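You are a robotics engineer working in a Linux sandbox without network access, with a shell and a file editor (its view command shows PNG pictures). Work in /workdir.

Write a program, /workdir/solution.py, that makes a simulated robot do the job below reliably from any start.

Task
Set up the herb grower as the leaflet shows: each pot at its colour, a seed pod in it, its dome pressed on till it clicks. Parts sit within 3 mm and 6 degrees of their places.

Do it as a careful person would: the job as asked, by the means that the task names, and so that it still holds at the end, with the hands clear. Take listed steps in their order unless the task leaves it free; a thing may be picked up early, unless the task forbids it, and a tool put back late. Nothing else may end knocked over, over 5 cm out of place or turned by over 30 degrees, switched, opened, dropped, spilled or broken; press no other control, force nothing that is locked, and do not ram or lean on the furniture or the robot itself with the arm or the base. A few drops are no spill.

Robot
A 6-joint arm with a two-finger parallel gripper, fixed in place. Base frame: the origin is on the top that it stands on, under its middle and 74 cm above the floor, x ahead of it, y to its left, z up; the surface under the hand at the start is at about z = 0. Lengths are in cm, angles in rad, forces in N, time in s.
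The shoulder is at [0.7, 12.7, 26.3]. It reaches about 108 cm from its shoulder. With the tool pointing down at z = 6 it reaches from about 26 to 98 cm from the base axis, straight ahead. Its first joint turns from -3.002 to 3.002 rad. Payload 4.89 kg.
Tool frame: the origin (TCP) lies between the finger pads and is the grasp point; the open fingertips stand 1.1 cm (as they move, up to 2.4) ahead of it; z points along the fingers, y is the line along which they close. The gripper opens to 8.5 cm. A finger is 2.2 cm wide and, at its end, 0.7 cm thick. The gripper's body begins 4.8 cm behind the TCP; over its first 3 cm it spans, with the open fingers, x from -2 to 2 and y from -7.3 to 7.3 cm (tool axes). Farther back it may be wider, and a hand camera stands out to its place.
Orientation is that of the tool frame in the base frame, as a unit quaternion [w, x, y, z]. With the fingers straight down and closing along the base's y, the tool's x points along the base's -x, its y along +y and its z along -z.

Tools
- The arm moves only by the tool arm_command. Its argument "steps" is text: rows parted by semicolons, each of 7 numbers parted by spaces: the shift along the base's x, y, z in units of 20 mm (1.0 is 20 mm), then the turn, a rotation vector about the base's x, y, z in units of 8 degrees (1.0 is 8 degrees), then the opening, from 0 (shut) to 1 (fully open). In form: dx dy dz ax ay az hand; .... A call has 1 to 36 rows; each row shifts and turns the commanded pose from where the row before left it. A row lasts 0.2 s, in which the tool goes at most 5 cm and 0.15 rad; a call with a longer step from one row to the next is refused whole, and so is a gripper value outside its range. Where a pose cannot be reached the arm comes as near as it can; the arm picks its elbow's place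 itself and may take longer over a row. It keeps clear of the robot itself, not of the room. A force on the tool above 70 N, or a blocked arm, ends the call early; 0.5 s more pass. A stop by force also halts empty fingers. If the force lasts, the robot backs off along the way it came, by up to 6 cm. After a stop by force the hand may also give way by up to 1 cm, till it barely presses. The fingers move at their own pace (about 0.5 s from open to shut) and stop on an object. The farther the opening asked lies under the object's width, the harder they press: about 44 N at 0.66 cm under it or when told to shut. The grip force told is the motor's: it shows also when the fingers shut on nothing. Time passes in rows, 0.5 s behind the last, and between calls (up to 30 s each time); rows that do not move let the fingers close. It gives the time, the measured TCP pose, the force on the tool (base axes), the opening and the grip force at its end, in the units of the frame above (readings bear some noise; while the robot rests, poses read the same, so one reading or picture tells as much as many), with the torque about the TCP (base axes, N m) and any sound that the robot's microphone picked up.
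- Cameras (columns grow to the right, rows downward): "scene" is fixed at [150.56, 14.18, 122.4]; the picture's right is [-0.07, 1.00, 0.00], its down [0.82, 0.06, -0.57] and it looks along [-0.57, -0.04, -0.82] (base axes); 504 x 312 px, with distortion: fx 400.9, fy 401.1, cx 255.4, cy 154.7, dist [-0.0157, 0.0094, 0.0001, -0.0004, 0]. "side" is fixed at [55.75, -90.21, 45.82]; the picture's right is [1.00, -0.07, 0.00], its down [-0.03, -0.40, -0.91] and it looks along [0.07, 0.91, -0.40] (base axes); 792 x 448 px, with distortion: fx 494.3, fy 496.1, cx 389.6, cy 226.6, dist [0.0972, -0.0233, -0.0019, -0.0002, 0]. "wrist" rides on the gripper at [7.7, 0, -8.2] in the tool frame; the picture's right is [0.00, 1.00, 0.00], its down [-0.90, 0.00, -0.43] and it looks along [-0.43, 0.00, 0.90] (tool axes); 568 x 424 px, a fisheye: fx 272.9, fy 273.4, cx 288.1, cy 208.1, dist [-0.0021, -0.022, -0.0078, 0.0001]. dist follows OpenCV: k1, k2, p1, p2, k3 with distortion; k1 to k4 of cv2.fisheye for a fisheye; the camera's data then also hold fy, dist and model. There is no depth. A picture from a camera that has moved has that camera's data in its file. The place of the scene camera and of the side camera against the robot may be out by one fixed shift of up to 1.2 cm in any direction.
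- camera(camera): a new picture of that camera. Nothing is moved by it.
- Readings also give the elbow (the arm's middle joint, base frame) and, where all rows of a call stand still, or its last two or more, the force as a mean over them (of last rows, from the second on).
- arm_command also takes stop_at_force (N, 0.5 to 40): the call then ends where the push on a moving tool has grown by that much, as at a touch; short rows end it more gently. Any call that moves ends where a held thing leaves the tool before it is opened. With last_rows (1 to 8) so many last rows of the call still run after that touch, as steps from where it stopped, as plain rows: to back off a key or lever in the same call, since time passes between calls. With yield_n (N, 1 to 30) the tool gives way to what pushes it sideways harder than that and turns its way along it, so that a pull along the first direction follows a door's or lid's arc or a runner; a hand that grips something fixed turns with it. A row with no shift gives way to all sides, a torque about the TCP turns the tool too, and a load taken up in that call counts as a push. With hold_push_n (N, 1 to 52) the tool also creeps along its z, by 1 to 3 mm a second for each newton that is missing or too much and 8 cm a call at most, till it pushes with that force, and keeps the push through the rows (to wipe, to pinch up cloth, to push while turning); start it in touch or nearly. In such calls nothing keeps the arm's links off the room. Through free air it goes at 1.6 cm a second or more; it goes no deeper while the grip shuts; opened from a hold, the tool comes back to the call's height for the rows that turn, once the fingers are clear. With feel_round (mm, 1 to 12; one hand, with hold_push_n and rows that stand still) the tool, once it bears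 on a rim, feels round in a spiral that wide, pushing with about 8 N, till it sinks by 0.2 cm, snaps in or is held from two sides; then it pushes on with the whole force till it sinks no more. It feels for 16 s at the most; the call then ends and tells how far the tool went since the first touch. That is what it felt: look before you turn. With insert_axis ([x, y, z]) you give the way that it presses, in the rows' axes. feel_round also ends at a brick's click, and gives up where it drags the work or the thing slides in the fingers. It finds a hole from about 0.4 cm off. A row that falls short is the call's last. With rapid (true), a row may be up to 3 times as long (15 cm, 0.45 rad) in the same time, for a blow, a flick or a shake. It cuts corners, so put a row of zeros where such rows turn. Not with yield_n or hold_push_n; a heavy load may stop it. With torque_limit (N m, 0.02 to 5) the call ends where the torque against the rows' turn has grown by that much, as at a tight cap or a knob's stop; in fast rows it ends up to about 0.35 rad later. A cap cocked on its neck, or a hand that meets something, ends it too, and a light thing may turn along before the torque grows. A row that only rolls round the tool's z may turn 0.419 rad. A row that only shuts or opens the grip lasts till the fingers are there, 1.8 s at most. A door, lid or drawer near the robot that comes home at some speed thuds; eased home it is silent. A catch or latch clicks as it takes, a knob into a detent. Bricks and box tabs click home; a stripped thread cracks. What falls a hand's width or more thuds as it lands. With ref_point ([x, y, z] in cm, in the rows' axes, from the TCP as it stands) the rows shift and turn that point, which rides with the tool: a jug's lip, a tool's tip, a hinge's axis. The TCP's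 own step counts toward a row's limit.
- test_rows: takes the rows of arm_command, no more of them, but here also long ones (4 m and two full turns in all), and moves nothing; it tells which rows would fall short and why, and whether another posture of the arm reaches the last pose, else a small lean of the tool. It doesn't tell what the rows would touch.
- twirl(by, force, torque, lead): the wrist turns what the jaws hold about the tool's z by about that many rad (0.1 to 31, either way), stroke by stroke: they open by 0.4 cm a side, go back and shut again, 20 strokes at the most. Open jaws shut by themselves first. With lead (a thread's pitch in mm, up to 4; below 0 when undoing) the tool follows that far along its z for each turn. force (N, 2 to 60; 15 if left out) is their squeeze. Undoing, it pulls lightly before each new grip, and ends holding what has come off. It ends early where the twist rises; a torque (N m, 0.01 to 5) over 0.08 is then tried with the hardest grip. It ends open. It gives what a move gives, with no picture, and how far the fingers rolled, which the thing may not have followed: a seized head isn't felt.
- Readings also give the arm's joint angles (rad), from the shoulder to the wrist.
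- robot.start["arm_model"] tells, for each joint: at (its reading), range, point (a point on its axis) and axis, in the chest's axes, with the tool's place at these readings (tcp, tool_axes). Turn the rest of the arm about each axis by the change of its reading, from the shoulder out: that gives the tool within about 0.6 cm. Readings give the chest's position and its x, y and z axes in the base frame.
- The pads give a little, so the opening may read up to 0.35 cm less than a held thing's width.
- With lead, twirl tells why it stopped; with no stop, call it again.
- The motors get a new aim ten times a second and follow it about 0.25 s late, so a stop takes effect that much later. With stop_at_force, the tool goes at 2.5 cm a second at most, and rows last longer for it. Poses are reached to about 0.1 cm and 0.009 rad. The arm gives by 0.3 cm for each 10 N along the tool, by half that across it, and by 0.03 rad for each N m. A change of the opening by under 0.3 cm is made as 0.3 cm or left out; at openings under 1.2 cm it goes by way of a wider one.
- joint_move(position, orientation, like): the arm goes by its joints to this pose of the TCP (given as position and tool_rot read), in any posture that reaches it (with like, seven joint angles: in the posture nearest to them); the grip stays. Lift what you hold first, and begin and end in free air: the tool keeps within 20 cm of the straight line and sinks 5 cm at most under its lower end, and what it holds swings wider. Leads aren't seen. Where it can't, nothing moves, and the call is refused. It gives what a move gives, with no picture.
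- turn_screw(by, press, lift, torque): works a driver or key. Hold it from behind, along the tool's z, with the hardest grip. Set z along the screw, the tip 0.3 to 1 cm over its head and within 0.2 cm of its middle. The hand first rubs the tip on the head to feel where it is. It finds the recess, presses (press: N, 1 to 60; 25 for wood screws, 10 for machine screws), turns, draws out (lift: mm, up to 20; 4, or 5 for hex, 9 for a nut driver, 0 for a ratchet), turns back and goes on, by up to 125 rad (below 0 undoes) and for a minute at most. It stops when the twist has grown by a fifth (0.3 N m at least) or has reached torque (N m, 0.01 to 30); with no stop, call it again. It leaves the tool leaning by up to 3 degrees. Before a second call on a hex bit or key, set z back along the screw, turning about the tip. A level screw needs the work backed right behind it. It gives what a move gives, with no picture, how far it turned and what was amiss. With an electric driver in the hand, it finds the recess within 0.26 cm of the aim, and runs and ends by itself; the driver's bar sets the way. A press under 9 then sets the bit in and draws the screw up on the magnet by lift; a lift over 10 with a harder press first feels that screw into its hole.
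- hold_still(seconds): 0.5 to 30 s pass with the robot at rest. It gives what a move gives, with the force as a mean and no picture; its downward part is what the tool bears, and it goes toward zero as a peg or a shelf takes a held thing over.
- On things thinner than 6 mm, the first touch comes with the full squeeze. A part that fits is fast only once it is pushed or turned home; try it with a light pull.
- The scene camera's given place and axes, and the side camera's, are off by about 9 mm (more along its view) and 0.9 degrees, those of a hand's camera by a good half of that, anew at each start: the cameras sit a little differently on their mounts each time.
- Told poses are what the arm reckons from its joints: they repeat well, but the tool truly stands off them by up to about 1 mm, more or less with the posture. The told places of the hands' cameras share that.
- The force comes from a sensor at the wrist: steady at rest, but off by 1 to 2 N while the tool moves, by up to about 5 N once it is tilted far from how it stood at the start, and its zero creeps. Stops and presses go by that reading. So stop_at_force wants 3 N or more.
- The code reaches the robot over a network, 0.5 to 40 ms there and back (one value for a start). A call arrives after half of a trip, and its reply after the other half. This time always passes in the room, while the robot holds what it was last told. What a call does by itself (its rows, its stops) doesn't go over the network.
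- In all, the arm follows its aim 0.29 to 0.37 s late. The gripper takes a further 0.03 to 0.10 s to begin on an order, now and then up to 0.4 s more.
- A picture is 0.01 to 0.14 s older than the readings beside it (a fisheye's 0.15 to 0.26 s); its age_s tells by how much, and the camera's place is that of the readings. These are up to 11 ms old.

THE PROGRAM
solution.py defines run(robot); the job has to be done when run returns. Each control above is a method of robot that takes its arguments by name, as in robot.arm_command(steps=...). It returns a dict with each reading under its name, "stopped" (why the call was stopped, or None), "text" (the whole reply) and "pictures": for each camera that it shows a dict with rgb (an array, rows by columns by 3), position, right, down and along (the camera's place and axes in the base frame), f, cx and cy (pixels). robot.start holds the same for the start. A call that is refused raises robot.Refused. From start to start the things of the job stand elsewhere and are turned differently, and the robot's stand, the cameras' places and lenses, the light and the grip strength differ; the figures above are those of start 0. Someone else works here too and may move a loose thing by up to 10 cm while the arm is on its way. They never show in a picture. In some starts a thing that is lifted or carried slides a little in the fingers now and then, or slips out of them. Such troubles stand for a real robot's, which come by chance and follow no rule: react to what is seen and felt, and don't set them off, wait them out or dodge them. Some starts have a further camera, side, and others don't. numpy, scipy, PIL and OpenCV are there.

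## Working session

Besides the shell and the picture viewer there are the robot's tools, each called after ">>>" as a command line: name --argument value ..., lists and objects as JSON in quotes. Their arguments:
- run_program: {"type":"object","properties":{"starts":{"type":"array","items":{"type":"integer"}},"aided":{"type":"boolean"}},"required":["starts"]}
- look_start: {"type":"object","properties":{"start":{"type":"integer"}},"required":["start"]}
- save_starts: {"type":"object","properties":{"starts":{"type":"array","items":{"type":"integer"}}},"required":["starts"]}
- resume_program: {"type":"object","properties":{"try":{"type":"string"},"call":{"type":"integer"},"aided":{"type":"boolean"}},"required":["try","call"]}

Start 0 reads:
time: 0.0
position: [37.96, 27.97, 33.69]
tool_rot: [-0.001, -0.001, 1.0, 0.0]
ft_force: [0.0, 0.0, 0.0]
wrist_torque: [0.0, 0.0, 0.0]
finger_gap: 8.52
gripper_force: 0.1
joint angles: [0.396, -0.176, 0.0, 2.012, 1.833, 1.571, 0.396]
elbow: [-1.2, -2.21, 68.1]
chest position: [-0.01, 0.01, 26.3]
chest axes: [[1.0, 0.0002, 0.0], [-0.0002, 1.0, 0.0], [0.0, 0.0, 1.0]]
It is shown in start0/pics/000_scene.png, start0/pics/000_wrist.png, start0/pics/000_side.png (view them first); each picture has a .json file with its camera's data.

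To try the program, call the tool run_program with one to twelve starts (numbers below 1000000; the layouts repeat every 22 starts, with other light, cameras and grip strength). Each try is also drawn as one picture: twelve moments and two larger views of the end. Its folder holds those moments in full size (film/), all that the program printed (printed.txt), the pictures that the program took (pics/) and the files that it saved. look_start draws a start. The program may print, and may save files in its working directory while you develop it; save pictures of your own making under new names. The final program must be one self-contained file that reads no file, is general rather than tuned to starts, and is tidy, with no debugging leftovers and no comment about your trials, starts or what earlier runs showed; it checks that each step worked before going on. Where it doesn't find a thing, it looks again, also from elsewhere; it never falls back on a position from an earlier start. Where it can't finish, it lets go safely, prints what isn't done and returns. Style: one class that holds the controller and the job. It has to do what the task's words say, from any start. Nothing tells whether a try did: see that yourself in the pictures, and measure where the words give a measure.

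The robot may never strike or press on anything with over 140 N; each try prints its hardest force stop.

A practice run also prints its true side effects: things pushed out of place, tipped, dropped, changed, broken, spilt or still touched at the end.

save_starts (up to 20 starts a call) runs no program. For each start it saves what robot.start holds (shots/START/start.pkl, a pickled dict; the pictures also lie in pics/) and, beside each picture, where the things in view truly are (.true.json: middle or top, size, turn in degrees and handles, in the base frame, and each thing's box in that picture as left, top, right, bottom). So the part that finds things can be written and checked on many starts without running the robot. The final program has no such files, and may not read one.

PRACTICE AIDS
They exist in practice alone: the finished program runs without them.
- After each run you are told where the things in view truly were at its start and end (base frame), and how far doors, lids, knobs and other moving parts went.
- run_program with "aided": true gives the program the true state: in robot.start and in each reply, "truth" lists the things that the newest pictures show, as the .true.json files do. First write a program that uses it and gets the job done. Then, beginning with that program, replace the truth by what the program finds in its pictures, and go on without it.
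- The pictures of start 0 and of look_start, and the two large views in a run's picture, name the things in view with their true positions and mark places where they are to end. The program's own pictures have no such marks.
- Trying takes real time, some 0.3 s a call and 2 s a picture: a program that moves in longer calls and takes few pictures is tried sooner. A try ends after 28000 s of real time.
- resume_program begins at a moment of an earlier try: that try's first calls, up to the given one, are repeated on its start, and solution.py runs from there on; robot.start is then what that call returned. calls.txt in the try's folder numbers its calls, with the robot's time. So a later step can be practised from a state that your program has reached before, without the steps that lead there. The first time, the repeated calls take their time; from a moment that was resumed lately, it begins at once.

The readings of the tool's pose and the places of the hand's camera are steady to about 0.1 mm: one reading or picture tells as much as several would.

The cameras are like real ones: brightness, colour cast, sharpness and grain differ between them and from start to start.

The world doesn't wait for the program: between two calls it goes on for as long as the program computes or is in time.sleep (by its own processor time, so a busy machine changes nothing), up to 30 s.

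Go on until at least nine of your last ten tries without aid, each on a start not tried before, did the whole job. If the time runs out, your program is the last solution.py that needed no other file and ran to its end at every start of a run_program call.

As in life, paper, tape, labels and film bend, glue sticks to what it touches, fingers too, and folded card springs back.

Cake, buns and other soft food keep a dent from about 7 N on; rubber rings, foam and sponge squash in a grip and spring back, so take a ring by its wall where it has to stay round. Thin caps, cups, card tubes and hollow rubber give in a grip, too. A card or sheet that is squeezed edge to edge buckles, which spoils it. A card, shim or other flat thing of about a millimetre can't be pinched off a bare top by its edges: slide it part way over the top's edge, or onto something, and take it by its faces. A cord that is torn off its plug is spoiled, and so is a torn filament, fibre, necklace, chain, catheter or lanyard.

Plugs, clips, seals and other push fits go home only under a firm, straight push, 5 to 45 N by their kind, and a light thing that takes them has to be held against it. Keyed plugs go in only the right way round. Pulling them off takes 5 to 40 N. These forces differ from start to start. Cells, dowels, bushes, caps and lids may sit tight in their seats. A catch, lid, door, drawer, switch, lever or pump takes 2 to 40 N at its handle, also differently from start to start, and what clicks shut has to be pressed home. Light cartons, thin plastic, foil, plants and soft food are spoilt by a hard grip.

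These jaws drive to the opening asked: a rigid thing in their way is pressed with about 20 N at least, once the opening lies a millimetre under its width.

```bash
cd /workdir && ls -laR . | head -50 && cat start0/pics/*.json && nproc && free -g && python3 -c "import numpy, scipy, cv2, PIL, sys; print(sys.version, numpy.__version__, scipy.__version__, cv2.__version__, PIL.__version__)"
```

```text
.:
total 16
drwxr-xr-x  4 agent agent 4096 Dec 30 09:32 .
drwxr-xr-x 22 root  root  4096 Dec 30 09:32 ..
drwxr-xr-x  2 agent agent 4096 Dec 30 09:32 pics
drwxr-xr-x  3 agent agent 4096 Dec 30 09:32 start0

./pics:
total 8
drwxr-xr-x 2 agent agent 4096 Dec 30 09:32 .
drwxr-xr-x 4 agent agent 4096 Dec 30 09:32 ..

./start0:
total 12
drwxr-xr-x 3 agent agent 4096 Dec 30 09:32 .
drwxr-xr-x 4 agent agent 4096 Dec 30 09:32 ..
drwxr-xr-x 2 agent agent 4096 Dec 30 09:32 pics

./start0/pics:
total 1196
drwxr-xr-x 2 agent agent   4096 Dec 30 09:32 .
drwxr-xr-x 3 agent agent   4096 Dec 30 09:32 ..
-rw-r--r-- 1 agent agent    275 Jan  1  1970 000_scene.json
-rw-r--r-- 1 agent agent 268120 Jan  1  1970 000_scene.png
-rw-r--r-- 1 agent agent    274 Jan  1  1970 000_side.json
-rw-r--r-- 1 agent agent 556911 Jan  1  1970 000_side.png
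-rw-r--r-- 1 agent agent    269 Jan  1  1970 000_wrist.json
-rw-r--r-- 1 agent agent 376551 Jan  1  1970 000_wrist.png
{"position": [150.56, 14.18, 122.4], "right": [-0.0743, 0.9972, 0.0], "down": [0.8212, 0.0612, -0.5674], "along": [-0.5658, -0.0421, -0.8235], "f": 400.9, "cx": 255.4, "cy": 154.7, "fy": 401.1, "dist": [-0.0157, 0.0094, 0.0001, -0.0004, 0], "model": "radial", "age_s": 0.033}{"position": [55.75, -90.21, 45.82], "right": [0.9974, -0.072, 0.0], "down": [-0.0291, -0.403, -0.9147], "along": [0.0659, 0.9124, -0.4041], "f": 494.3, "cx": 389.6, "cy": 226.6, "fy": 496.1, "dist": [0.0972, -0.0233, -0.0019, -0.0002, 0], "model": "radial", "age_s": 0.036}{"position": [30.29, 28.01, 41.74], "right": [0.0006, 1.0, 0.0009], "down": [0.9038, -0.0009, 0.4279], "along": [0.4279, 0.0005, -0.9039], "f": 272.9, "cx": 288.1, "cy": 208.1, "fy": 273.4, "dist": [-0.0021, -0.022, -0.0078, 0.0001], "model": "fisheye", "age_s": 0.244}2
               total        used        free      shared  buff/cache   available
Mem:               3           0           3           0           0           3
Swap:              0           0           0
3.13.15 (main, Aug  5 2026, 12:25:43) [GCC 15.3.0] 2.3.5 1.16.1 4.12.0 12.3.0
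```

View /workdir/start0/pics/000_scene.png

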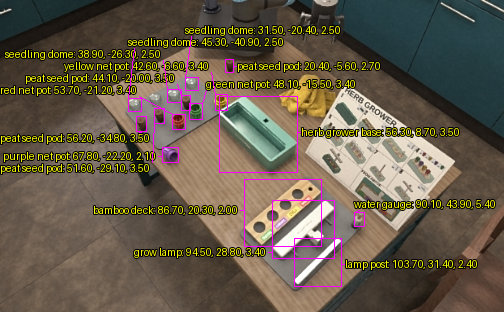

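View /workdir/start0/pics/000_wrist.png

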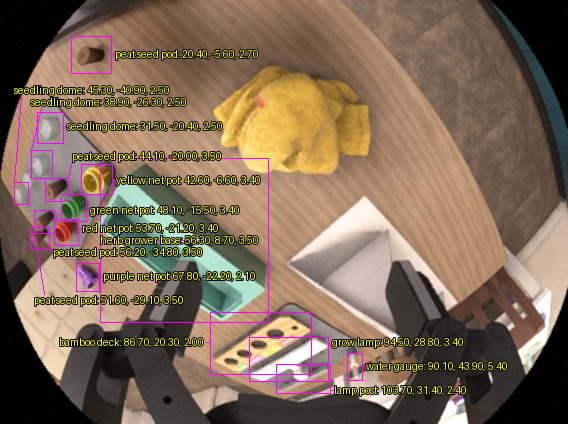

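View /workdir/start0/pics/000_side.png

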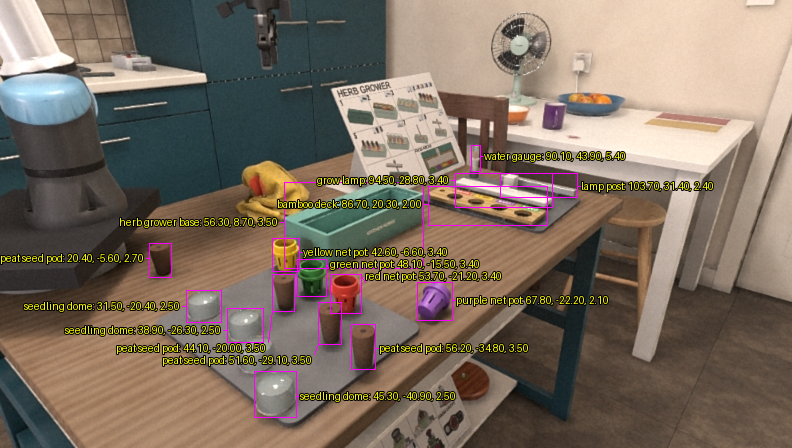

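>>> save_starts --starts '[0,1,2,3,4,5,6,7,8,9,10,11,12,13,14,15,16,17,18,19]'

```text
shots/0: start.pkl, pics/000_scene.true.json, pics/000_wrist.true.json, pics/000_side.true.json
shots/1: start.pkl, pics/000_scene.true.json, pics/000_wrist.true.json, pics/000_side.true.json
shots/2: start.pkl, pics/000_scene.true.json, pics/000_wrist.true.json, pics/000_side.true.json
shots/3: start.pkl, pics/000_scene.true.json, pics/000_wrist.true.json, pics/000_side.true.json
shots/4: start.pkl, pics/000_scene.true.json, pics/000_wrist.true.json, pics/000_side.true.json
shots/5: start.pkl, pics/000_scene.true.json, pics/000_wrist.true.json, pics/000_side.true.json
shots/6: start.pkl, pics/000_scene.true.json, pics/000_wrist.true.json, pics/000_side.true.json
shots/7: start.pkl, pics/000_scene.true.json, pics/000_wrist.true.json, pics/000_side.true.json
shots/8: start.pkl, pics/000_scene.true.json, pics/000_wrist.true.json, pics/000_side.true.json
shots/9: start.pkl, pics/000_scene.true.json, pics/000_wrist.true.json, pics/000_side.true.json
shots/10: start.pkl, pics/000_scene.true.json, pics/000_wrist.true.json, pics/000_side.true.json
shots/11: start.pkl, pics/000_scene.true.json, pics/000_wrist.true.json, pics/000_side.true.json
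shots/12: start.pkl, pics/000_scene.true.json, pics/000_wrist.true.json, pics/000_side.true.json
shots/13: start.pkl, pics/000_scene.true.json, pics/000_wrist.true.json, pics/000_side.true.json
shots/14: start.pkl, pics/000_scene.true.json, pics/000_wrist.true.json, pics/000_side.true.json
shots/15: start.pkl, pics/000_scene.true.json, pics/000_wrist.true.json, pics/000_side.true.json
shots/16: start.pkl, pics/000_scene.true.json, pics/000_wrist.true.json, pics/000_side.true.json
shots/17: start.pkl, pics/000_scene.true.json, pics/000_wrist.true.json, pics/000_side.true.json
shots/18: start.pkl, pics/000_scene.true.json, pics/000_wrist.true.json, pics/000_side.true.json
shots/19: start.pkl, pics/000_scene.true.json, pics/000_wrist.true.json, pics/000_side.true.json
```

```bash
cd /workdir && ls -R . | head -60
```

```text
.:
pics
shots
start0

./pics:

./shots:
0
1
10
11
12
13
14
15
16
17
18
19
2
3
4
5
6
7
8
9

./shots/0:
pics
start.pkl

./shots/0/pics:
000_scene.json
000_scene.png
000_scene.true.json
000_side.json
000_side.png
000_side.true.json
000_wrist.json
000_wrist.png
000_wrist.true.json

./shots/1:
pics
start.pkl

./shots/1/pics:
000_scene.json
000_scene.png
000_scene.true.json
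000_side.json
000_side.png
000_side.true.json
000_wrist.json
000_wrist.png
000_wrist.true.json

./shots/10:
```

>>> save_starts --starts '[20,21,22,23,24,25,26,27,28,29,30,31,32,33,34,35,36,37,38,39]'

```text
shots/20: start.pkl, pics/000_scene.true.json, pics/000_wrist.true.json, pics/000_side.true.json
shots/21: start.pkl, pics/000_scene.true.json, pics/000_wrist.true.json, pics/000_side.true.json
shots/22: start.pkl, pics/000_scene.true.json, pics/000_wrist.true.json, pics/000_side.true.json
shots/23: start.pkl, pics/000_scene.true.json, pics/000_wrist.true.json, pics/000_side.true.json
shots/24: start.pkl, pics/000_scene.true.json, pics/000_wrist.true.json, pics/000_side.true.json
shots/25: start.pkl, pics/000_scene.true.json, pics/000_wrist.true.json, pics/000_side.true.json
shots/26: start.pkl, pics/000_scene.true.json, pics/000_wrist.true.json, pics/000_side.true.json
shots/27: start.pkl, pics/000_scene.true.json, pics/000_wrist.true.json, pics/000_side.true.json
shots/28: start.pkl, pics/000_scene.true.json, pics/000_wrist.true.json, pics/000_side.true.json
shots/29: start.pkl, pics/000_scene.true.json, pics/000_wrist.true.json, pics/000_side.true.json
shots/30: start.pkl, pics/000_scene.true.json, pics/000_wrist.true.json, pics/000_side.true.json
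shots/31: start.pkl, pics/000_scene.true.json, pics/000_wrist.true.json, pics/000_side.true.json
shots/32: start.pkl, pics/000_scene.true.json, pics/000_wrist.true.json, pics/000_side.true.json
shots/33: start.pkl, pics/000_scene.true.json, pics/000_wrist.true.json, pics/000_side.true.json
shots/34: start.pkl, pics/000_scene.true.json, pics/000_wrist.true.json, pics/000_side.true.json
shots/35: start.pkl, pics/000_scene.true.json, pics/000_wrist.true.json, pics/000_side.true.json
shots/36: start.pkl, pics/000_scene.true.json, pics/000_wrist.true.json, pics/000_side.true.json
shots/37: start.pkl, pics/000_scene.true.json, pics/000_wrist.true.json, pics/000_side.true.json
shots/38: start.pkl, pics/000_scene.true.json, pics/000_wrist.true.json, pics/000_side.true.json
shots/39: start.pkl, pics/000_scene.true.json, pics/000_wrist.true.json, pics/000_side.true.json
```

```bash
cd /workdir && cat shots/0/pics/000_scene.true.json; echo; python3 -c "
import pickle
d=pickle.load(open('shots/0/start.pkl','rb'))
for k,v in d.items():
    if k=='pictures':
        for c,p in v.items(): print(c,{a:(b.shape if hasattr(b,'shape') and b.ndim>1 else b) for a,b in p.items()})
    else: print(k,v)
"
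```

```text
{"time_s": 0.0, "things": [{"name": "herb grower base", "centre": [56.3, 8.7, 3.5], "size": [30.0, 13.0, 7.0], "yaw": 45.0, "tilt": 0, "foot_top_z": [0.0, 7.0], "box": [219, 96, 297, 172]}, {"name": "bamboo deck", "centre": [86.7, 20.3, 2.0], "size": [28.2, 8.2, 0.8], "yaw": 138.0, "tilt": 0, "foot_top_z": [1.6, 2.4], "box": [244, 179, 321, 246]}, {"name": "water gauge", "centre": [90.1, 43.9, 5.4], "size": [2.2, 2.2, 9.2], "yaw": -132.0, "tilt": 0, "foot_top_z": [0.8, 10.0], "box": [354, 212, 364, 226]}, {"name": "green net pot", "centre": [48.1, -15.5, 3.4], "size": [4.7, 4.7, 5.2], "yaw": -135.0, "tilt": 0, "foot_top_z": [0.8, 6.0], "box": [189, 103, 202, 119]}, {"name": "peat seed pod", "centre": [44.1, -20.0, 3.5], "size": [3.3, 3.3, 5.4], "yaw": -52.0, "tilt": 0, "foot_top_z": [0.8, 6.2], "box": [181, 95, 190, 110]}, {"name": "purple net pot", "centre": [67.8, -22.2, 2.1], "size": [4.7, 4.7, 5.2], "yaw": 133.0, "tilt": 75, "foot_top_z": [-1.7, 5.9], "box": [162, 147, 178, 162]}, {"name": "peat seed pod", "centre": [56.2, -34.8, 3.5], "size": [3.3, 3.3, 5.4], "yaw": 124.0, "tilt": 0, "foot_top_z": [0.8, 6.2], "box": [136, 116, 146, 131]}, {"name": "yellow net pot", "centre": [42.6, -6.6, 3.4], "size": [4.7, 4.7, 5.2], "yaw": 10.0, "tilt": 0, "foot_top_z": [0.8, 6.0], "box": [215, 94, 227, 110]}, {"name": "peat seed pod", "centre": [20.4, -5.6, 2.7], "size": [3.3, 3.3, 5.4], "yaw": 6.0, "tilt": 0, "foot_top_z": [0.0, 5.4], "box": [225, 59, 233, 72]}, {"name": "red net pot", "centre": [53.7, -21.2, 3.4], "size": [4.7, 4.7, 5.2], "yaw": -135.0, "tilt": 0, "foot_top_z": [0.8, 6.0], "box": [172, 114, 185, 129]}, {"name": "peat seed pod", "centre": [51.6, -29.1, 3.5], "size": [3.3, 3.3, 5.4], "yaw": 86.0, "tilt": 0, "foot_top_z": [0.8, 6.2], "box": [154, 108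, 164, 123]}, {"name": "lamp post", "centre": [103.7, 31.4, 2.4], "size": [1.6, 1.6, 20.0], "yaw": 48.0, "tilt": 90, "foot_top_z": [1.6, 3.2], "box": [294, 238, 341, 286]}, {"name": "grow lamp", "centre": [94.5, 28.8, 3.4], "size": [25.0, 8.9, 3.6], "yaw": -42.0, "tilt": 0, "foot_top_z": [1.6, 5.2], "box": [272, 200, 334, 258]}, {"name": "seedling dome", "centre": [38.9, -26.3, 2.5], "size": [4.7, 4.7, 3.4], "yaw": -47.0, "tilt": 0, "foot_top_z": [0.8, 4.2], "box": [167, 89, 181, 102]}, {"name": "seedling dome", "centre": [45.3, -40.9, 2.5], "size": [4.7, 4.7, 3.4], "yaw": -175.0, "tilt": 0, "foot_top_z": [0.8, 4.2], "box": [128, 98, 141, 111]}, {"name": "seedling dome", "centre": [31.5, -20.4, 2.5], "size": [4.7, 4.7, 3.4], "yaw": 51.0, "tilt": 0, "foot_top_z": [0.8, 4.2], "box": [185, 77, 198, 90]}]}
stopped None
text time: 0.0
position: [37.96, 27.97, 33.69]
tool_rot: [-0.001, -0.001, 1.0, 0.0]
ft_force: [0.0, 0.0, 0.0]
wrist_torque: [0.0, 0.0, 0.0]
finger_gap: 8.52
gripper_force: 0.1
joint angles: [0.396, -0.176, 0.0, 2.012, 1.833, 1.571, 0.396]
elbow: [-1.2, -2.21, 68.1]
chest position: [-0.01, 0.01, 26.3]
chest axes: [[1.0, 0.0002, 0.0], [-0.0002, 1.0, 0.0], [0.0, 0.0, 1.0]]
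time 0.0
position [37.96, 27.97, 33.69]
tool_rot [-0.001, -0.001, 1.0, 0.0]
ft_force [0.0, 0.0, 0.0]
wrist_torque [0.0, 0.0, 0.0]
finger_gap 8.52
gripper_force 0.1
joint angles [0.396, -0.176, 0.0, 2.012, 1.833, 1.571, 0.396]
elbow [-1.2, -2.21, 68.1]
chest position [-0.01, 0.01, 26.3]
chest axes [[1.0, 0.0002, 0.0], [-0.0002, 1.0, 0.0], [0.0, 0.0, 1.0]]
scene {'position': array([150.56,  14.18, 122.4 ]), 'right': array([-0.0743,  0.9972,  0.    ]), 'down': array([ 0.8212,  0.0612, -0.5674]), 'along': array([-0.5658, -0.0421, -0.8235]), 'f': 400.9, 'cx': 255.4, 'cy': 154.7, 'fy': 401.1, 'dist': array([-0.0157,  0.0094,  0.0001, -0.0004,  0.    ]), 'model': 'radial', 'age_s': 0.033, 'rgb': (312, 504, 3)}
wrist {'position': array([30.29, 28.01, 41.74]), 'right': array([6.e-04, 1.e+00, 9.e-04]), 'down': array([ 9.038e-01, -9.000e-04,  4.279e-01]), 'along': array([ 4.279e-01,  5.000e-04, -9.039e-01]), 'f': 272.9, 'cx': 288.1, 'cy': 208.1, 'fy': 273.4, 'dist': array([-0.0021, -0.022 , -0.0078,  0.0001]), 'model': 'fisheye', 'age_s': 0.244, 'rgb': (424, 568, 3)}
side {'position': array([ 55.75, -90.21,  45.82]), 'right': array([ 0.9974, -0.072 ,  0.    ]), 'down': array([-0.0291, -0.403 , -0.9147]), 'along': array([ 0.0659,  0.9124, -0.4041]), 'f': 494.3, 'cx': 389.6, 'cy': 226.6, 'fy': 496.1, 'dist': array([ 0.0972, -0.0233, -0.0019, -0.0002,  0.    ]), 'model': 'radial', 'age_s': 0.036, 'rgb': (448, 792, 3)}
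arm_model {'at': [0.39706, -0.17715, 0.0, 2.01202, 1.83294, 1.56992, 0.39602], 'range': [[-2.96706, 2.96706], [-1.65806, 1.95477], [0.0, 0.0], [0.03491, 2.86234], [-1.15192, 4.76475], [-2.96706, 2.96706], [-3.05433, 3.05433]], 'point': [[6.0, 0.0, 0.0], [0.66, 12.73, 0.0], [0.66, 12.73, 0.0], [-1.18, -2.25, 41.84], [33.72, 12.38, 31.6], [28.81, 24.09, 31.6], [38.01, 27.96, 21.58]], 'axis': [[0.0, 0.0, 1.0], [-0.3867, 0.9222, 0.0], [0.0, 0.0, 0.0], [-0.3867, 0.9222, 0.0], [0.3867, -0.9222, 0.0], [-0.9222, -0.3867, 0.0021], [-0.0022, 0.0, -1.0]], 'slides': [False, False, False, False, False, False, False], 'tcp': [37.98, 27.96, 7.38], 'tool_axes': [[-1.0, -0.0011, 0.0022], [-0.0011, 1.0, 0.0], [-0.0022, 0.0, -1.0]]}
```

```bash
cd /workdir && mkdir -p v && python3 -c "
import cv2, numpy as np
for k in range(2):
    ims=[cv2.imread(f'shots/{i}/pics/000_scene.png') for i in range(k*12,k*12+12)]
    print([i.shape for i in ims])
    ims=[cv2.resize(i,(504,312)) for i in ims]
    for j,i in enumerate(ims): cv2.putText(i,str(k*12+j),(5,20),0,0.7,(0,255,255),2)
    cv2.imwrite(f'v/sc{k}.png',np.vstack([np.hstack(ims[r*3:r*3+3]) for r in range(4)]))
im=cv2.imread('shots/0/pics/000_side.png')
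cv2.imwrite('v/a.png',cv2.resize(im,None,fx=2,fy=2,interpolation=cv2.INTER_CUBIC))
"
```

```text
[(312, 504, 3), (312, 504, 3), (312, 504, 3), (312, 504, 3), (312, 504, 3), (312, 504, 3), (312, 504, 3), (312, 504, 3), (312, 504, 3), (312, 504, 3), (312, 504, 3), (312, 504, 3)]
[(312, 504, 3), (312, 504, 3), (312, 504, 3), (312, 504, 3), (312, 504, 3), (312, 504, 3), (312, 504, 3), (312, 504, 3), (312, 504, 3), (312, 504, 3), (312, 504, 3), (312, 504, 3)]
```

View /workdir/v/sc0.png

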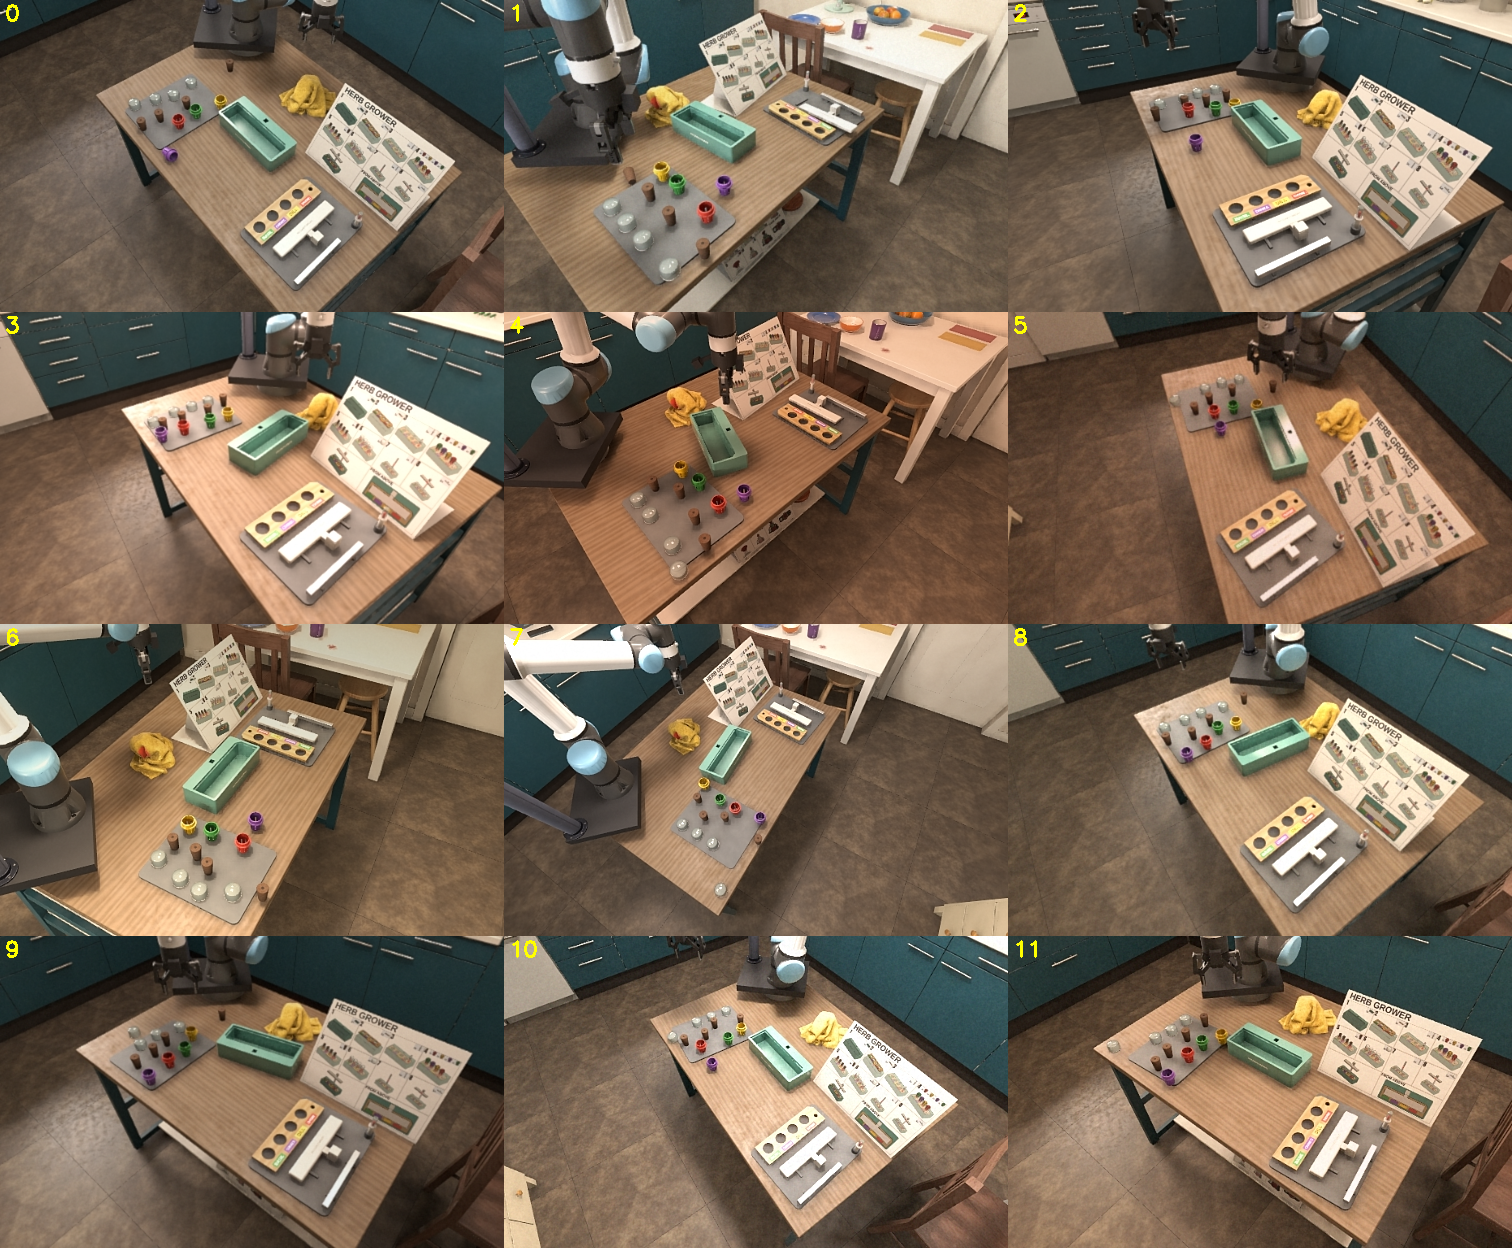

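View /workdir/v/a.png

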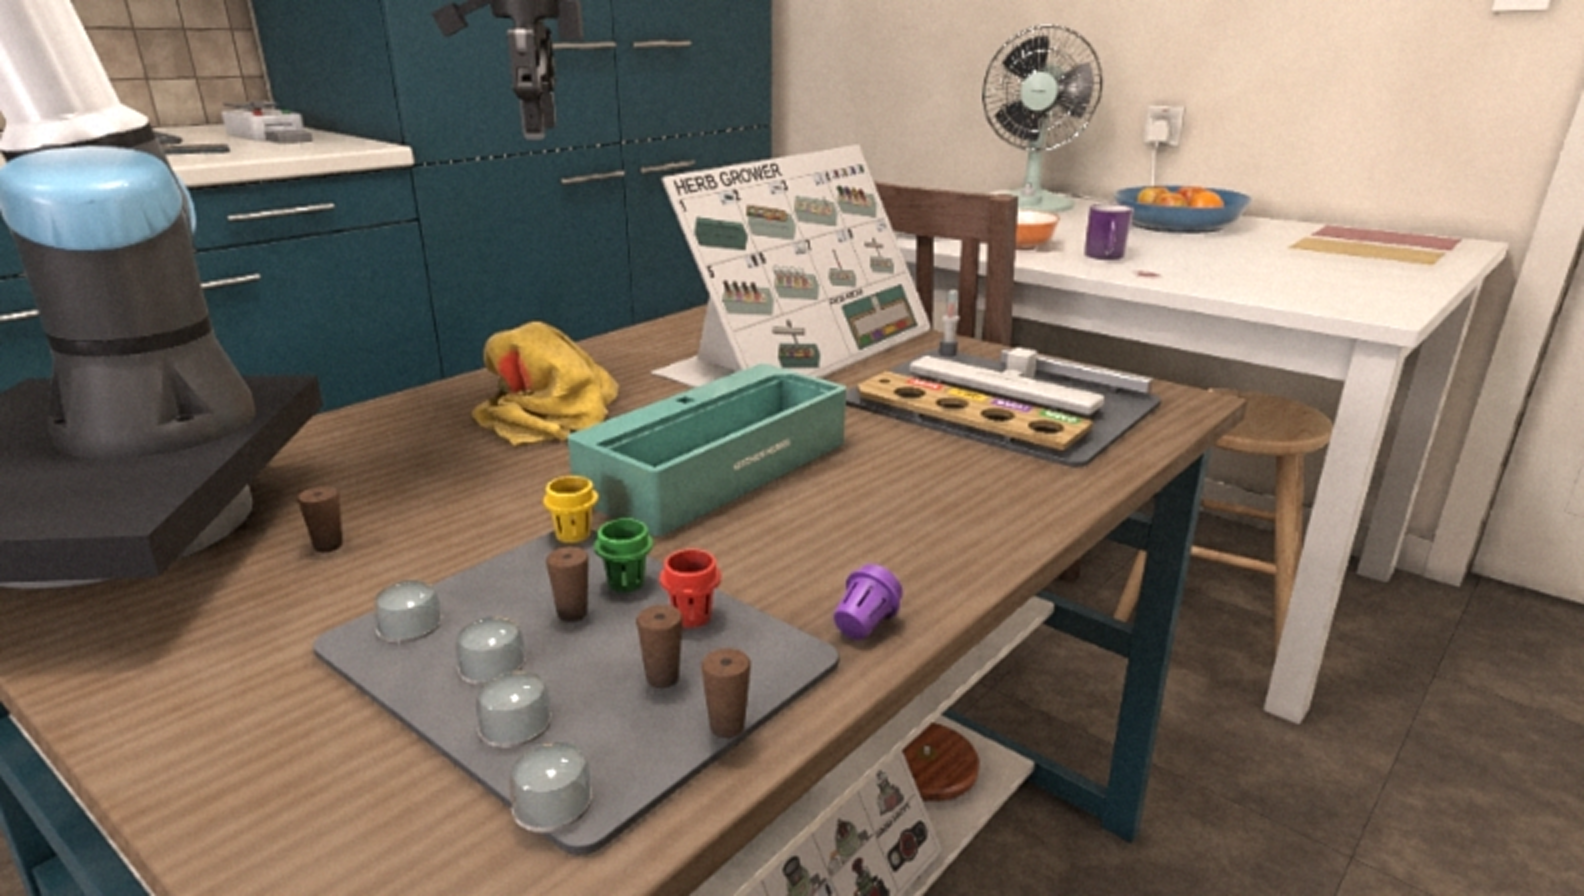

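```bash
cd /workdir && cat > truth.py <<'EOF'
import json,glob,pickle,sys
import numpy as np
def truth(i):
    out=[]
    for f in glob.glob(f'/workdir/shots/{i}/pics/*.true.json'):
        for t in json.load(open(f))['things']:
            if not any(o['name']==t['name'] and np.allclose(o['centre'],t['centre'],atol=0.2) for o in out): out.append(t)
    return sorted(out,key=lambda t:t['name'])
if __name__=='__main__':
    for i in range(0,24):
        d=pickle.load(open(f'shots/{i}/start.pkl','rb'))
        print('==',i,d['position'],d['tool_rot'],list(d['pictures']),d['pictures']['scene']['position'])
        s=''
        for t in truth(i):
            n=t['name'].split()
            n={'herb':'BASE','bamboo':'DECK','water':'GAUGE','grow':'LAMP','lamp':'POST','peat':'pod','seedling':'dome'}.get(n[0],n[0])
            s+=f"{n}({t['centre'][0]},{t['centre'][1]},{t['centre'][2]}"+(f" y{t['yaw']:.0f}" if n.isupper() or t['tilt'] else '')+(f" T{t['tilt']}" if t['tilt'] else '')+') '
        print(s)
EOF
python3 truth.py; python3 - <<'EOF'
import sys; sys.path.insert(0,'/workdir')
from truth import *
from collections import Counter
print(Counter((t['name'],tuple(t['size'])) for i in range(40) for t in truth(i)))
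print(Counter(k for i in range(40) for t in truth(i) for k in t))
EOF
```

```text
== 0 [37.96, 27.97, 33.69] [-0.001, -0.001, 1.0, 0.0] ['scene', 'wrist', 'side'] [150.56  14.18 122.4 ]
DECK(86.7,20.3,2.0 y138) green(48.1,-15.5,3.4) LAMP(94.5,28.8,3.4 y-42) BASE(56.3,8.7,3.5 y45) POST(103.7,31.4,2.4 y48 T90) pod(44.1,-20.0,3.5) pod(56.2,-34.8,3.5) pod(20.4,-5.6,2.7) pod(51.6,-29.1,3.5) purple(67.8,-22.2,2.1 y133 T75) red(53.7,-21.2,3.4) dome(38.9,-26.3,2.5) dome(45.3,-40.9,2.5) dome(31.5,-20.4,2.5) GAUGE(90.1,43.9,5.4 y-132) yellow(42.6,-6.6,3.4) 
== 1 [32.07, -43.2, 31.79] [0.0, -0.002, 1.0, -0.002] ['scene', 'wrist', 'side'] [ 56.7  -96.26  72.6 ]
DECK(77.1,7.0,2.0 y130) green(36.2,-27.7,3.4) LAMP(89.2,8.4,3.4 y-49 T3) BASE(44.7,-1.0,3.5 y-41) POST(95.4,15.9,2.4 y40 T90) pod(28.4,-30.5,3.5) pod(45.3,-49.3,2.7) pod(20.1,-21.1,1.4 y40 T85) pod(35.7,-39.4,3.5) purple(49.7,-28.0,2.6) red(45.3,-38.5,3.4) dome(24.0,-39.6,2.5) dome(37.6,-53.7,2.5) dome(18.4,-33.9,2.5) GAUGE(83.4,30.0,5.4 y-140) yellow(30.6,-22.0,3.4) 
== 2 [53.25, -31.84, 31.76] [0.0, 0.0, 1.0, 0.0] ['scene', 'wrist', 'side'] [143.81  31.54  68.71]
DECK(79.1,14.1,2.0 y136) green(40.2,-20.4,3.4) LAMP(87.1,22.4,3.4 y-44) BASE(48.8,2.1,3.5 y45) POST(96.3,24.9,2.4 y46 T90) pod(35.5,-26.7,3.5) pod(51.1,-40.4,3.5) pod(28.9,-20.7,3.5) pod(39.6,-34.4,3.5) purple(62.5,-17.6,2.6) red(44.6,-29.9,3.4) dome(27.9,-34.6,2.5) dome(41.8,-44.9,2.5) dome(22.3,-28.9,2.5) GAUGE(83.0,37.7,5.4 y-134) yellow(36.1,-14.1,3.4) 
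== 3 [45.47, 14.96, 27.81] [0.0, 0.0, 1.0, 0.0] ['scene', 'wrist', 'side'] [140.12  14.13  71.74]
DECK(80.4,12.8,2.0 y141) green(41.0,-22.6,3.4) LAMP(87.7,21.8,3.4 y-39) BASE(49.7,2.1,3.5 y148) POST(96.7,24.9,2.4 y51 T90) pod(33.9,-25.7,3.5) pod(46.3,-40.0,3.5) pod(24.4,-21.7,3.5) pod(40.7,-34.3,3.5) purple(52.9,-37.9,3.4) red(47.1,-31.4,3.4) dome(29.0,-34.6,2.5) dome(43.1,-45.8,2.5) dome(23.3,-29.0,2.5) GAUGE(82.3,36.6,5.4 y-129) yellow(35.4,-17.0,3.4) 
== 4 [58.99, 2.61, 26.51] [-0.001, 0.0, 1.0, 0.0] ['scene', 'wrist', 'side'] [ 71.67 -78.04  80.28]
DECK(87.8,18.7,2.0 y137) green(49.5,-15.4,3.4) LAMP(92.8,29.9,3.4 y-41) BASE(52.8,5.8,3.5 y-64) POST(104.9,29.7,2.4 y47 T90) pod(43.8,-19.4,3.5) pod(55.1,-37.3,3.5) pod(34.5,-16.5,3.5) pod(50.5,-29.0,3.5) purple(64.6,-18.8,2.6) red(57.1,-24.2,3.4) dome(36.1,-27.6,2.5) dome(48.7,-44.8,2.2 y-26 T13) dome(30.4,-21.9,2.5) GAUGE(91.4,42.3,5.4 y-133) yellow(42.4,-9.9,3.4) 
== 5 [53.19, 1.22, 32.71] [0.001, -0.001, 1.0, 0.0] ['scene', 'wrist', 'side'] [125.57  32.15  93.2 ]
DECK(84.5,13.6,2.0 y150) green(44.6,-19.1,3.4) LAMP(90.2,23.6,3.4 y-30) BASE(53.3,4.8,3.5 y41) POST(98.6,28.2,2.4 y60 T90) pod(35.4,-24.5,3.5) pod(51.9,-33.1,3.5) pod(24.9,-9.9,2.7) pod(44.2,-30.8,3.5) purple(56.5,-18.3,2.6) red(50.2,-24.7,3.4) dome(31.3,-32.3,2.5) dome(49.9,-44.8,2.2 y62 T13) dome(26.0,-26.2,2.5) GAUGE(82.6,37.4,5.4 y-120) yellow(40.1,-10.4,3.4) 
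== 6 [39.51, 27.63, 35.46] [0.0, -0.001, 1.0, 0.001] ['scene', 'wrist', 'side'] [ 37.3  -92.5  103.79]
DECK(81.9,19.7,2.0 y133) green(48.1,-15.5,3.4) LAMP(90.3,27.6,3.4 y-47) BASE(58.0,8.3,3.5 y43) POST(99.7,29.5,2.4 y43 T90) pod(42.1,-21.6,3.5) pod(56.5,-39.3,2.7) pod(36.4,-15.9,3.5) pod(44.1,-27.3,3.5) purple(62.2,-15.2,2.6) red(55.9,-22.5,3.4) dome(36.1,-27.6,2.5) dome(48.9,-36.2,2.5) dome(31.3,-19.2,2.5) GAUGE(87.1,43.0,5.4 y-137) yellow(42.0,-10.9,3.4) 
== 7 [42.11, 29.28, 31.25] [-0.001, 0.0, 1.0, 0.0] ['scene', 'wrist', 'side'] [ 54.71 -65.36 100.12]
DECK(87.1,22.1,2.0 y129) green(48.1,-15.5,3.4) LAMP(96.0,29.4,3.4 y-51) BASE(55.5,9.0,3.5 y51) POST(105.5,30.7,2.4 y39 T90) pod(40.2,-21.3,3.5) pod(60.0,-36.6,2.7) pod(38.5,-12.2,3.5) pod(48.7,-24.0,3.5) purple(63.0,-28.2,3.4) red(53.7,-21.2,3.4) dome(36.1,-27.6,2.5) dome(42.1,-51.1,1.7) dome(30.4,-21.9,2.5) GAUGE(93.7,45.0,5.4 y-141) yellow(42.3,-5.5,3.4) 
== 8 [36.05, -37.11, 26.78] [0.0, -0.001, 1.0, 0.0] ['scene', 'wrist', 'side'] [131.26  15.94  85.91]
DECK(83.3,13.4,2.0 y140) green(42.6,-20.3,3.4) LAMP(90.7,22.2,3.4 y-40) BASE(49.7,2.5,3.5 y-51) POST(99.8,25.2,2.4 y50 T90) pod(38.5,-25.1,3.5) pod(52.3,-39.2,3.5) pod(20.2,-14.1,2.7) pod(47.7,-29.8,3.5) purple(59.3,-28.1,3.4) red(51.7,-22.7,3.4) dome(32.5,-31.1,2.5) dome(44.6,-43.7,2.5) dome(26.8,-22.4,2.5) GAUGE(85.6,37.1,5.4 y-130) yellow(38.9,-13.4,3.4) 
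== 9 [47.93, -13.24, 28.07] [0.001, 0.0, 1.0, 0.001] ['scene', 'wrist', 'side'] [144.4    1.44  84.04]
DECK(88.0,17.5,2.0 y138) green(48.1,-15.5,3.4) LAMP(95.8,26.0,3.4 y-42) BASE(51.7,12.3,3.5 y-122) POST(105.0,28.7,2.4 y48 T90) pod(41.5,-23.3,3.5) pod(53.4,-32.9,3.5) pod(25.6,-1.0,2.7) pod(47.7,-27.2,3.5) purple(61.7,-27.2,3.4) red(53.7,-21.2,3.4) dome(36.1,-27.6,2.5) dome(32.4,-37.3,1.7) dome(31.9,-18.6,2.5) GAUGE(91.3,41.1,5.4 y-132) yellow(38.9,-13.4,3.4) 
== 10 [31.33, -35.58, 33.83] [0.0, 0.0, 1.0, 0.0] ['scene', 'wrist', 'side'] [130.49  12.13  98.81]
DECK(86.8,15.2,2.0 y140) green(45.7,-18.8,3.4) LAMP(94.3,24.0,3.4 y-40) BASE(52.3,5.7,3.5 y45) POST(103.4,27.0,2.4 y50 T90) pod(36.9,-27.9,3.5) pod(50.1,-38.3,3.5) pod(32.3,-16.0,3.5) pod(44.8,-30.1,3.5) purple(61.0,-22.2,2.6) red(52.3,-29.7,3.4) dome(31.0,-31.2,2.5) dome(47.7,-45.7,2.2 y34 T14) dome(25.8,-25.1,2.5) GAUGE(89.3,39.0,5.4 y-130) yellow(38.8,-14.1,3.4) 
== 11 [44.39, -12.61, 32.44] [-0.001, 0.001, 1.0, 0.001] ['scene', 'wrist', 'side'] [138.07  -8.16  90.53]
DECK(82.6,10.0,2.0 y140) green(39.6,-22.2,3.4) LAMP(90.1,18.8,3.4 y-40) BASE(48.8,2.1,3.5 y45) POST(99.2,21.8,2.4 y50 T90) pod(34.0,-28.6,3.5) pod(48.7,-38.8,3.5) pod(25.8,-21.4,3.5) pod(42.3,-35.1,3.5) purple(56.0,-34.1,3.4) red(45.6,-27.6,3.4) dome(28.3,-34.9,2.5) dome(34.0,-57.4,1.7) dome(22.3,-29.6,2.5) GAUGE(85.0,33.7,5.4 y-130) yellow(37.0,-14.7,3.4) 
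== 12 [39.21, -32.42, 36.44] [0.0, 0.0, 1.0, 0.0] ['scene', 'wrist', 'side'] [147.46  11.15  70.24]
DECK(79.6,11.4,2.0 y133) green(40.3,-23.8,3.4) LAMP(88.0,19.3,3.4 y-47) BASE(49.0,-0.1,3.5 y42) POST(97.4,21.2,2.4 y43 T90) pod(36.3,-30.8,3.5) pod(46.3,-39.9,3.5) pod(27.0,-21.5,3.5) pod(40.7,-34.3,3.5) purple(62.4,-23.5,2.6) red(49.1,-31.2,3.4) dome(29.0,-34.6,2.5) dome(45.5,-50.3,2.1 y85 T11) dome(23.3,-29.0,2.5) GAUGE(84.8,34.7,5.4 y-137) yellow(35.4,-17.0,3.4) 
== 13 [41.38, -22.35, 27.6] [0.0, 0.0, 1.0, 0.0] ['scene', 'wrist', 'side'] [145.68   4.5   82.22]
DECK(80.7,16.1,2.0 y119) green(41.0,-22.6,3.4) LAMP(90.8,21.6,3.4 y-61) BASE(48.7,0.9,3.5 y45) POST(100.4,21.1,2.4 y29 T90) pod(35.0,-28.6,3.5) pod(48.4,-46.9,2.7) pod(24.8,-16.4,1.4 y-131 T85) pod(38.5,-33.5,3.5) purple(54.9,-23.5,2.6) red(47.9,-34.7,3.4) dome(29.0,-34.6,2.5) dome(31.6,-50.0,1.7) dome(23.9,-28.3,2.5) GAUGE(91.5,37.4,5.4 y-151) yellow(35.4,-17.0,3.4) 
== 14 [55.3, 6.77, 31.56] [-0.001, -0.002, 1.0, -0.001] ['scene', 'wrist', 'side'] [  64.65 -121.93   94.51]
DECK(77.9,9.3,2.0 y130) green(36.0,-27.2,3.4) LAMP(86.8,16.7,3.4 y-50) BASE(47.9,-1.9,3.5 y40) POST(96.2,18.0,2.4 y40 T90) pod(29.0,-30.6,3.5) pod(45.4,-42.1,3.5) pod(22.1,-23.1,3.5) pod(34.5,-34.8,3.5) purple(49.5,-35.7,3.4) red(42.3,-31.8,3.4) dome(24.2,-37.0,2.5) dome(38.5,-48.9,2.5) dome(16.3,-27.4,2.5) GAUGE(84.4,32.2,5.4 y-140) yellow(32.0,-15.2,3.4) 
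== 15 [50.37, -25.25, 28.81] [0.0, 0.0, 1.0, 0.0] ['scene', 'wrist', 'side'] [ 59.12 -68.97  97.2 ]
DECK(82.4,14.2,2.0 y131) green(44.5,-19.1,3.4) LAMP(91.1,21.7,3.4 y-49) BASE(54.1,4.8,3.5 y41) POST(100.5,23.3,2.4 y41 T90) pod(35.4,-25.0,3.5) pod(59.0,-38.8,2.7) pod(32.9,-19.4,3.5) pod(42.9,-33.9,3.5) purple(53.9,-17.0,2.6) red(50.2,-24.7,3.4) dome(32.5,-31.1,2.5) dome(42.9,-45.7,2.5) dome(26.9,-25.5,2.5) GAUGE(88.5,37.3,5.4 y-139) yellow(38.9,-13.4,3.4) 
== 16 [42.37, 22.28, 35.29] [0.0, 0.0, 1.0, 0.0] ['scene', 'wrist', 'side'] [  59.52 -107.36  104.97]
DECK(74.6,11.2,2.0 y129) green(40.4,-21.7,3.4) LAMP(83.6,18.4,3.4 y-51) BASE(48.9,3.2,3.5 y-30) POST(93.1,19.7,2.4 y39 T90) pod(34.2,-30.0,3.5) pod(48.9,-46.8,2.7) pod(25.9,-19.9,3.5) pod(41.0,-37.0,3.5) purple(53.2,-29.6,3.4) red(47.1,-25.8,3.4) dome(28.7,-34.0,2.5) dome(39.2,-49.5,2.5) dome(22.9,-28.5,2.5) GAUGE(81.4,34.1,5.4 y-141) yellow(35.5,-12.1,3.4) 
== 17 [45.74, 5.38, 32.27] [0.0, 0.0, 1.0, 0.0] ['scene', 'wrist', 'side'] [146.63  26.94  75.29]
DECK(88.8,21.7,2.0 y141) green(48.7,-14.1,3.4) LAMP(96.1,30.6,3.4 y-39) BASE(56.3,7.6,3.5 y41) POST(105.1,33.7,2.4 y51 T90) pod(42.1,-21.6,3.5) pod(57.8,-36.9,2.7) pod(29.6,-11.8,1.4 y-117 T85) pod(48.4,-24.9,3.5) purple(66.0,-17.0,2.6) red(53.7,-21.2,3.4) dome(36.1,-27.6,2.5) dome(51.8,-40.7,2.5) dome(27.4,-21.8,2.5) GAUGE(90.9,45.5,5.4 y-129) yellow(42.4,-9.9,3.4) 
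== 18 [40.7, -26.32, 33.63] [-0.001, 0.0, 1.0, 0.0] ['scene', 'wrist', 'side'] [ 53.84 -61.05  97.57]
DECK(86.0,20.4,2.0 y122) green(48.1,-15.5,3.4) LAMP(95.8,26.6,3.4 y-58) BASE(55.3,8.9,3.5 y47) POST(105.3,26.7,2.4 y32 T90) pod(42.1,-21.6,3.5) pod(56.9,-38.5,2.7) pod(36.8,-13.9,3.5) pod(47.7,-27.2,3.5) purple(69.9,-13.0,2.6) red(52.9,-22.5,3.4) dome(36.1,-27.6,2.5) dome(50.0,-41.8,2.5) dome(29.9,-18.9,2.5) GAUGE(95.5,42.3,5.4 y-148) yellow(42.4,-9.9,3.4) 
== 19 [50.0, -15.89, 31.58] [0.001, 0.0, 1.0, 0.0] ['scene', 'wrist', 'side'] [159.92   6.76 121.51]
DECK(89.6,19.7,2.0 y138) green(47.4,-15.0,3.4) LAMP(97.3,28.3,3.4 y-42) BASE(57.7,7.9,3.5 y50) POST(106.5,31.0,2.4 y48 T90) pod(41.2,-20.9,3.5) pod(53.7,-34.9,3.5) pod(32.9,-5.9,1.4 y38 T85) pod(43.5,-25.9,3.5) purple(66.5,-21.1,2.6) red(54.6,-20.5,3.4) dome(35.1,-26.8,2.5) dome(47.4,-44.0,2.3 y135 T15) dome(29.6,-21.0,2.5) GAUGE(92.8,43.4,5.4 y-132) yellow(44.7,-8.3,3.4) 
== 20 [43.84, -31.87, 34.23] [0.0, 0.001, 1.0, 0.0] ['scene', 'wrist', 'side'] [135.     4.22  96.84]
DECK(87.0,19.0,2.0 y143) green(48.1,-15.6,3.4) LAMP(93.9,28.2,3.4 y-37) BASE(55.3,8.6,3.5 y44) POST(102.8,31.7,2.4 y53 T90) pod(42.1,-21.6,3.5) pod(53.6,-34.5,3.5) pod(36.4,-15.9,3.5) pod(47.7,-27.2,3.5) purple(59.4,-29.4,3.4) red(53.7,-21.2,3.4) dome(36.1,-27.6,2.5) dome(33.7,-41.1,1.7) dome(30.4,-21.9,2.5) GAUGE(88.0,42.8,5.4 y-127) yellow(42.9,-6.5,3.4) 
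== 21 [49.75, 25.79, 27.06] [0.0, 0.0, 1.0, 0.0] ['scene', 'wrist', 'side'] [135.96  38.75  69.1 ]
DECK(80.9,12.7,2.0 y134) green(45.6,-25.4,3.4) LAMP(89.2,20.7,3.4 y-46) BASE(50.1,0.9,3.5 y41) POST(98.5,22.8,2.4 y44 T90) pod(32.3,-27.9,3.5) pod(55.5,-41.6,2.7) pod(29.9,-20.7,3.5) pod(39.5,-33.7,3.5) purple(66.1,-22.8,2.6) red(49.2,-34.6,3.4) dome(30.3,-34.9,2.5) dome(41.5,-52.5,2.2 y-172 T12) dome(21.8,-30.3,2.5) GAUGE(85.7,36.1,5.4 y-136) yellow(35.4,-17.0,3.4) 
== 22 [58.41, -0.61, 29.74] [0.0, 0.0, 1.0, 0.0] ['scene', 'wrist', 'side'] [126.69   3.17 100.4 ]
DECK(86.7,20.3,2.0 y138) green(48.1,-15.5,3.4) LAMP(94.5,28.8,3.4 y-42) BASE(56.3,8.7,3.5 y45) POST(103.7,31.4,2.4 y48 T90) pod(44.1,-20.0,3.5) pod(56.2,-34.8,3.5) pod(20.4,-5.6,2.7) pod(51.6,-29.1,3.5) purple(67.8,-22.2,2.1 y133 T75) red(53.7,-21.2,3.4) dome(38.9,-26.3,2.5) dome(45.3,-40.9,2.5) dome(31.5,-20.4,2.5) GAUGE(90.1,43.9,5.4 y-132) yellow(42.6,-6.6,3.4) 
== 23 [38.06, -50.23, 34.22] [0.0, 0.0, 1.0, 0.0] ['scene', 'wrist', 'side'] [ 69.14 -91.85  78.3 ]
DECK(77.1,7.0,2.0 y130) green(36.2,-27.7,3.4) LAMP(89.2,8.4,3.4 y-49 T3) BASE(44.7,-1.0,3.5 y-41) POST(95.4,15.9,2.4 y40 T90) pod(28.4,-30.5,3.5) pod(45.3,-49.3,2.7) pod(20.1,-21.1,1.4 y40 T85) pod(35.7,-39.4,3.5) purple(49.7,-28.0,2.6) red(45.3,-38.5,3.4) dome(24.0,-39.6,2.5) dome(37.6,-53.7,2.5) dome(18.4,-33.9,2.5) GAUGE(83.4,30.0,5.4 y-140) yellow(30.6,-22.0,3.4) 
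Counter({('peat seed pod', (3.3, 3.3, 5.4)): 160, ('seedling dome', (4.7, 4.7, 3.4)): 120, ('bamboo deck', (28.2, 8.2, 0.8)): 40, ('green net pot', (4.7, 4.7, 5.2)): 40, ('grow lamp', (25.0, 8.9, 3.6)): 40, ('herb grower base', (30.0, 13.0, 7.0)): 40, ('lamp post', (1.6, 1.6, 20.0)): 40, ('purple net pot', (4.7, 4.7, 5.2)): 40, ('red net pot', (4.7, 4.7, 5.2)): 40, ('water gauge', (2.2, 2.2, 9.2)): 40, ('yellow net pot', (4.7, 4.7, 5.2)): 40})
Counter({'name': 640, 'centre': 640, 'size': 640, 'yaw': 640, 'tilt': 640, 'foot_top_z': 640, 'box': 618})
```

>>> look_start --start 2

```text
time: 0.0
position: [53.25, -31.84, 31.76]
tool_rot: [0.0, 0.0, 1.0, 0.0]
ft_force: [0.0, 0.0, 0.0]
wrist_torque: [0.0, 0.0, 0.0]
finger_gap: 8.53
gripper_force: 0.1
joint angles: [-0.831, 0.192, 0.0, 1.693, 1.885, 1.571, -0.831]
elbow: [12.0, -5.51, 68.0]
chest position: [0.0, -0.0, 26.3]
chest axes: [[1.0, 0.0002, 0.0], [-0.0002, 1.0, 0.0], [0.0, 0.0, 1.0]]
pictures: runs/003_start2/pics/000_scene.png, runs/003_start2/pics/000_wrist.png, runs/003_start2/pics/000_side.png
```

```bash
cd /workdir && python3 -c "
import cv2, numpy as np
a=cv2.imread('runs/003_start2/pics/000_scene.png')
b=cv2.imread('shots/2/pics/000_scene.png')
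cv2.imwrite('v/a.png',np.vstack([cv2.resize(a,None,fx=2,fy=2,interpolation=cv2.INTER_CUBIC),cv2.resize(b[60:312,170:504],(1008,760),interpolation=cv2.INTER_CUBIC)]))
"; ls -R runs
```

```text
runs:
003_start2

runs/003_start2:
pics

runs/003_start2/pics:
000_scene.json
000_scene.png
000_side.json
000_side.png
000_wrist.json
000_wrist.png
```

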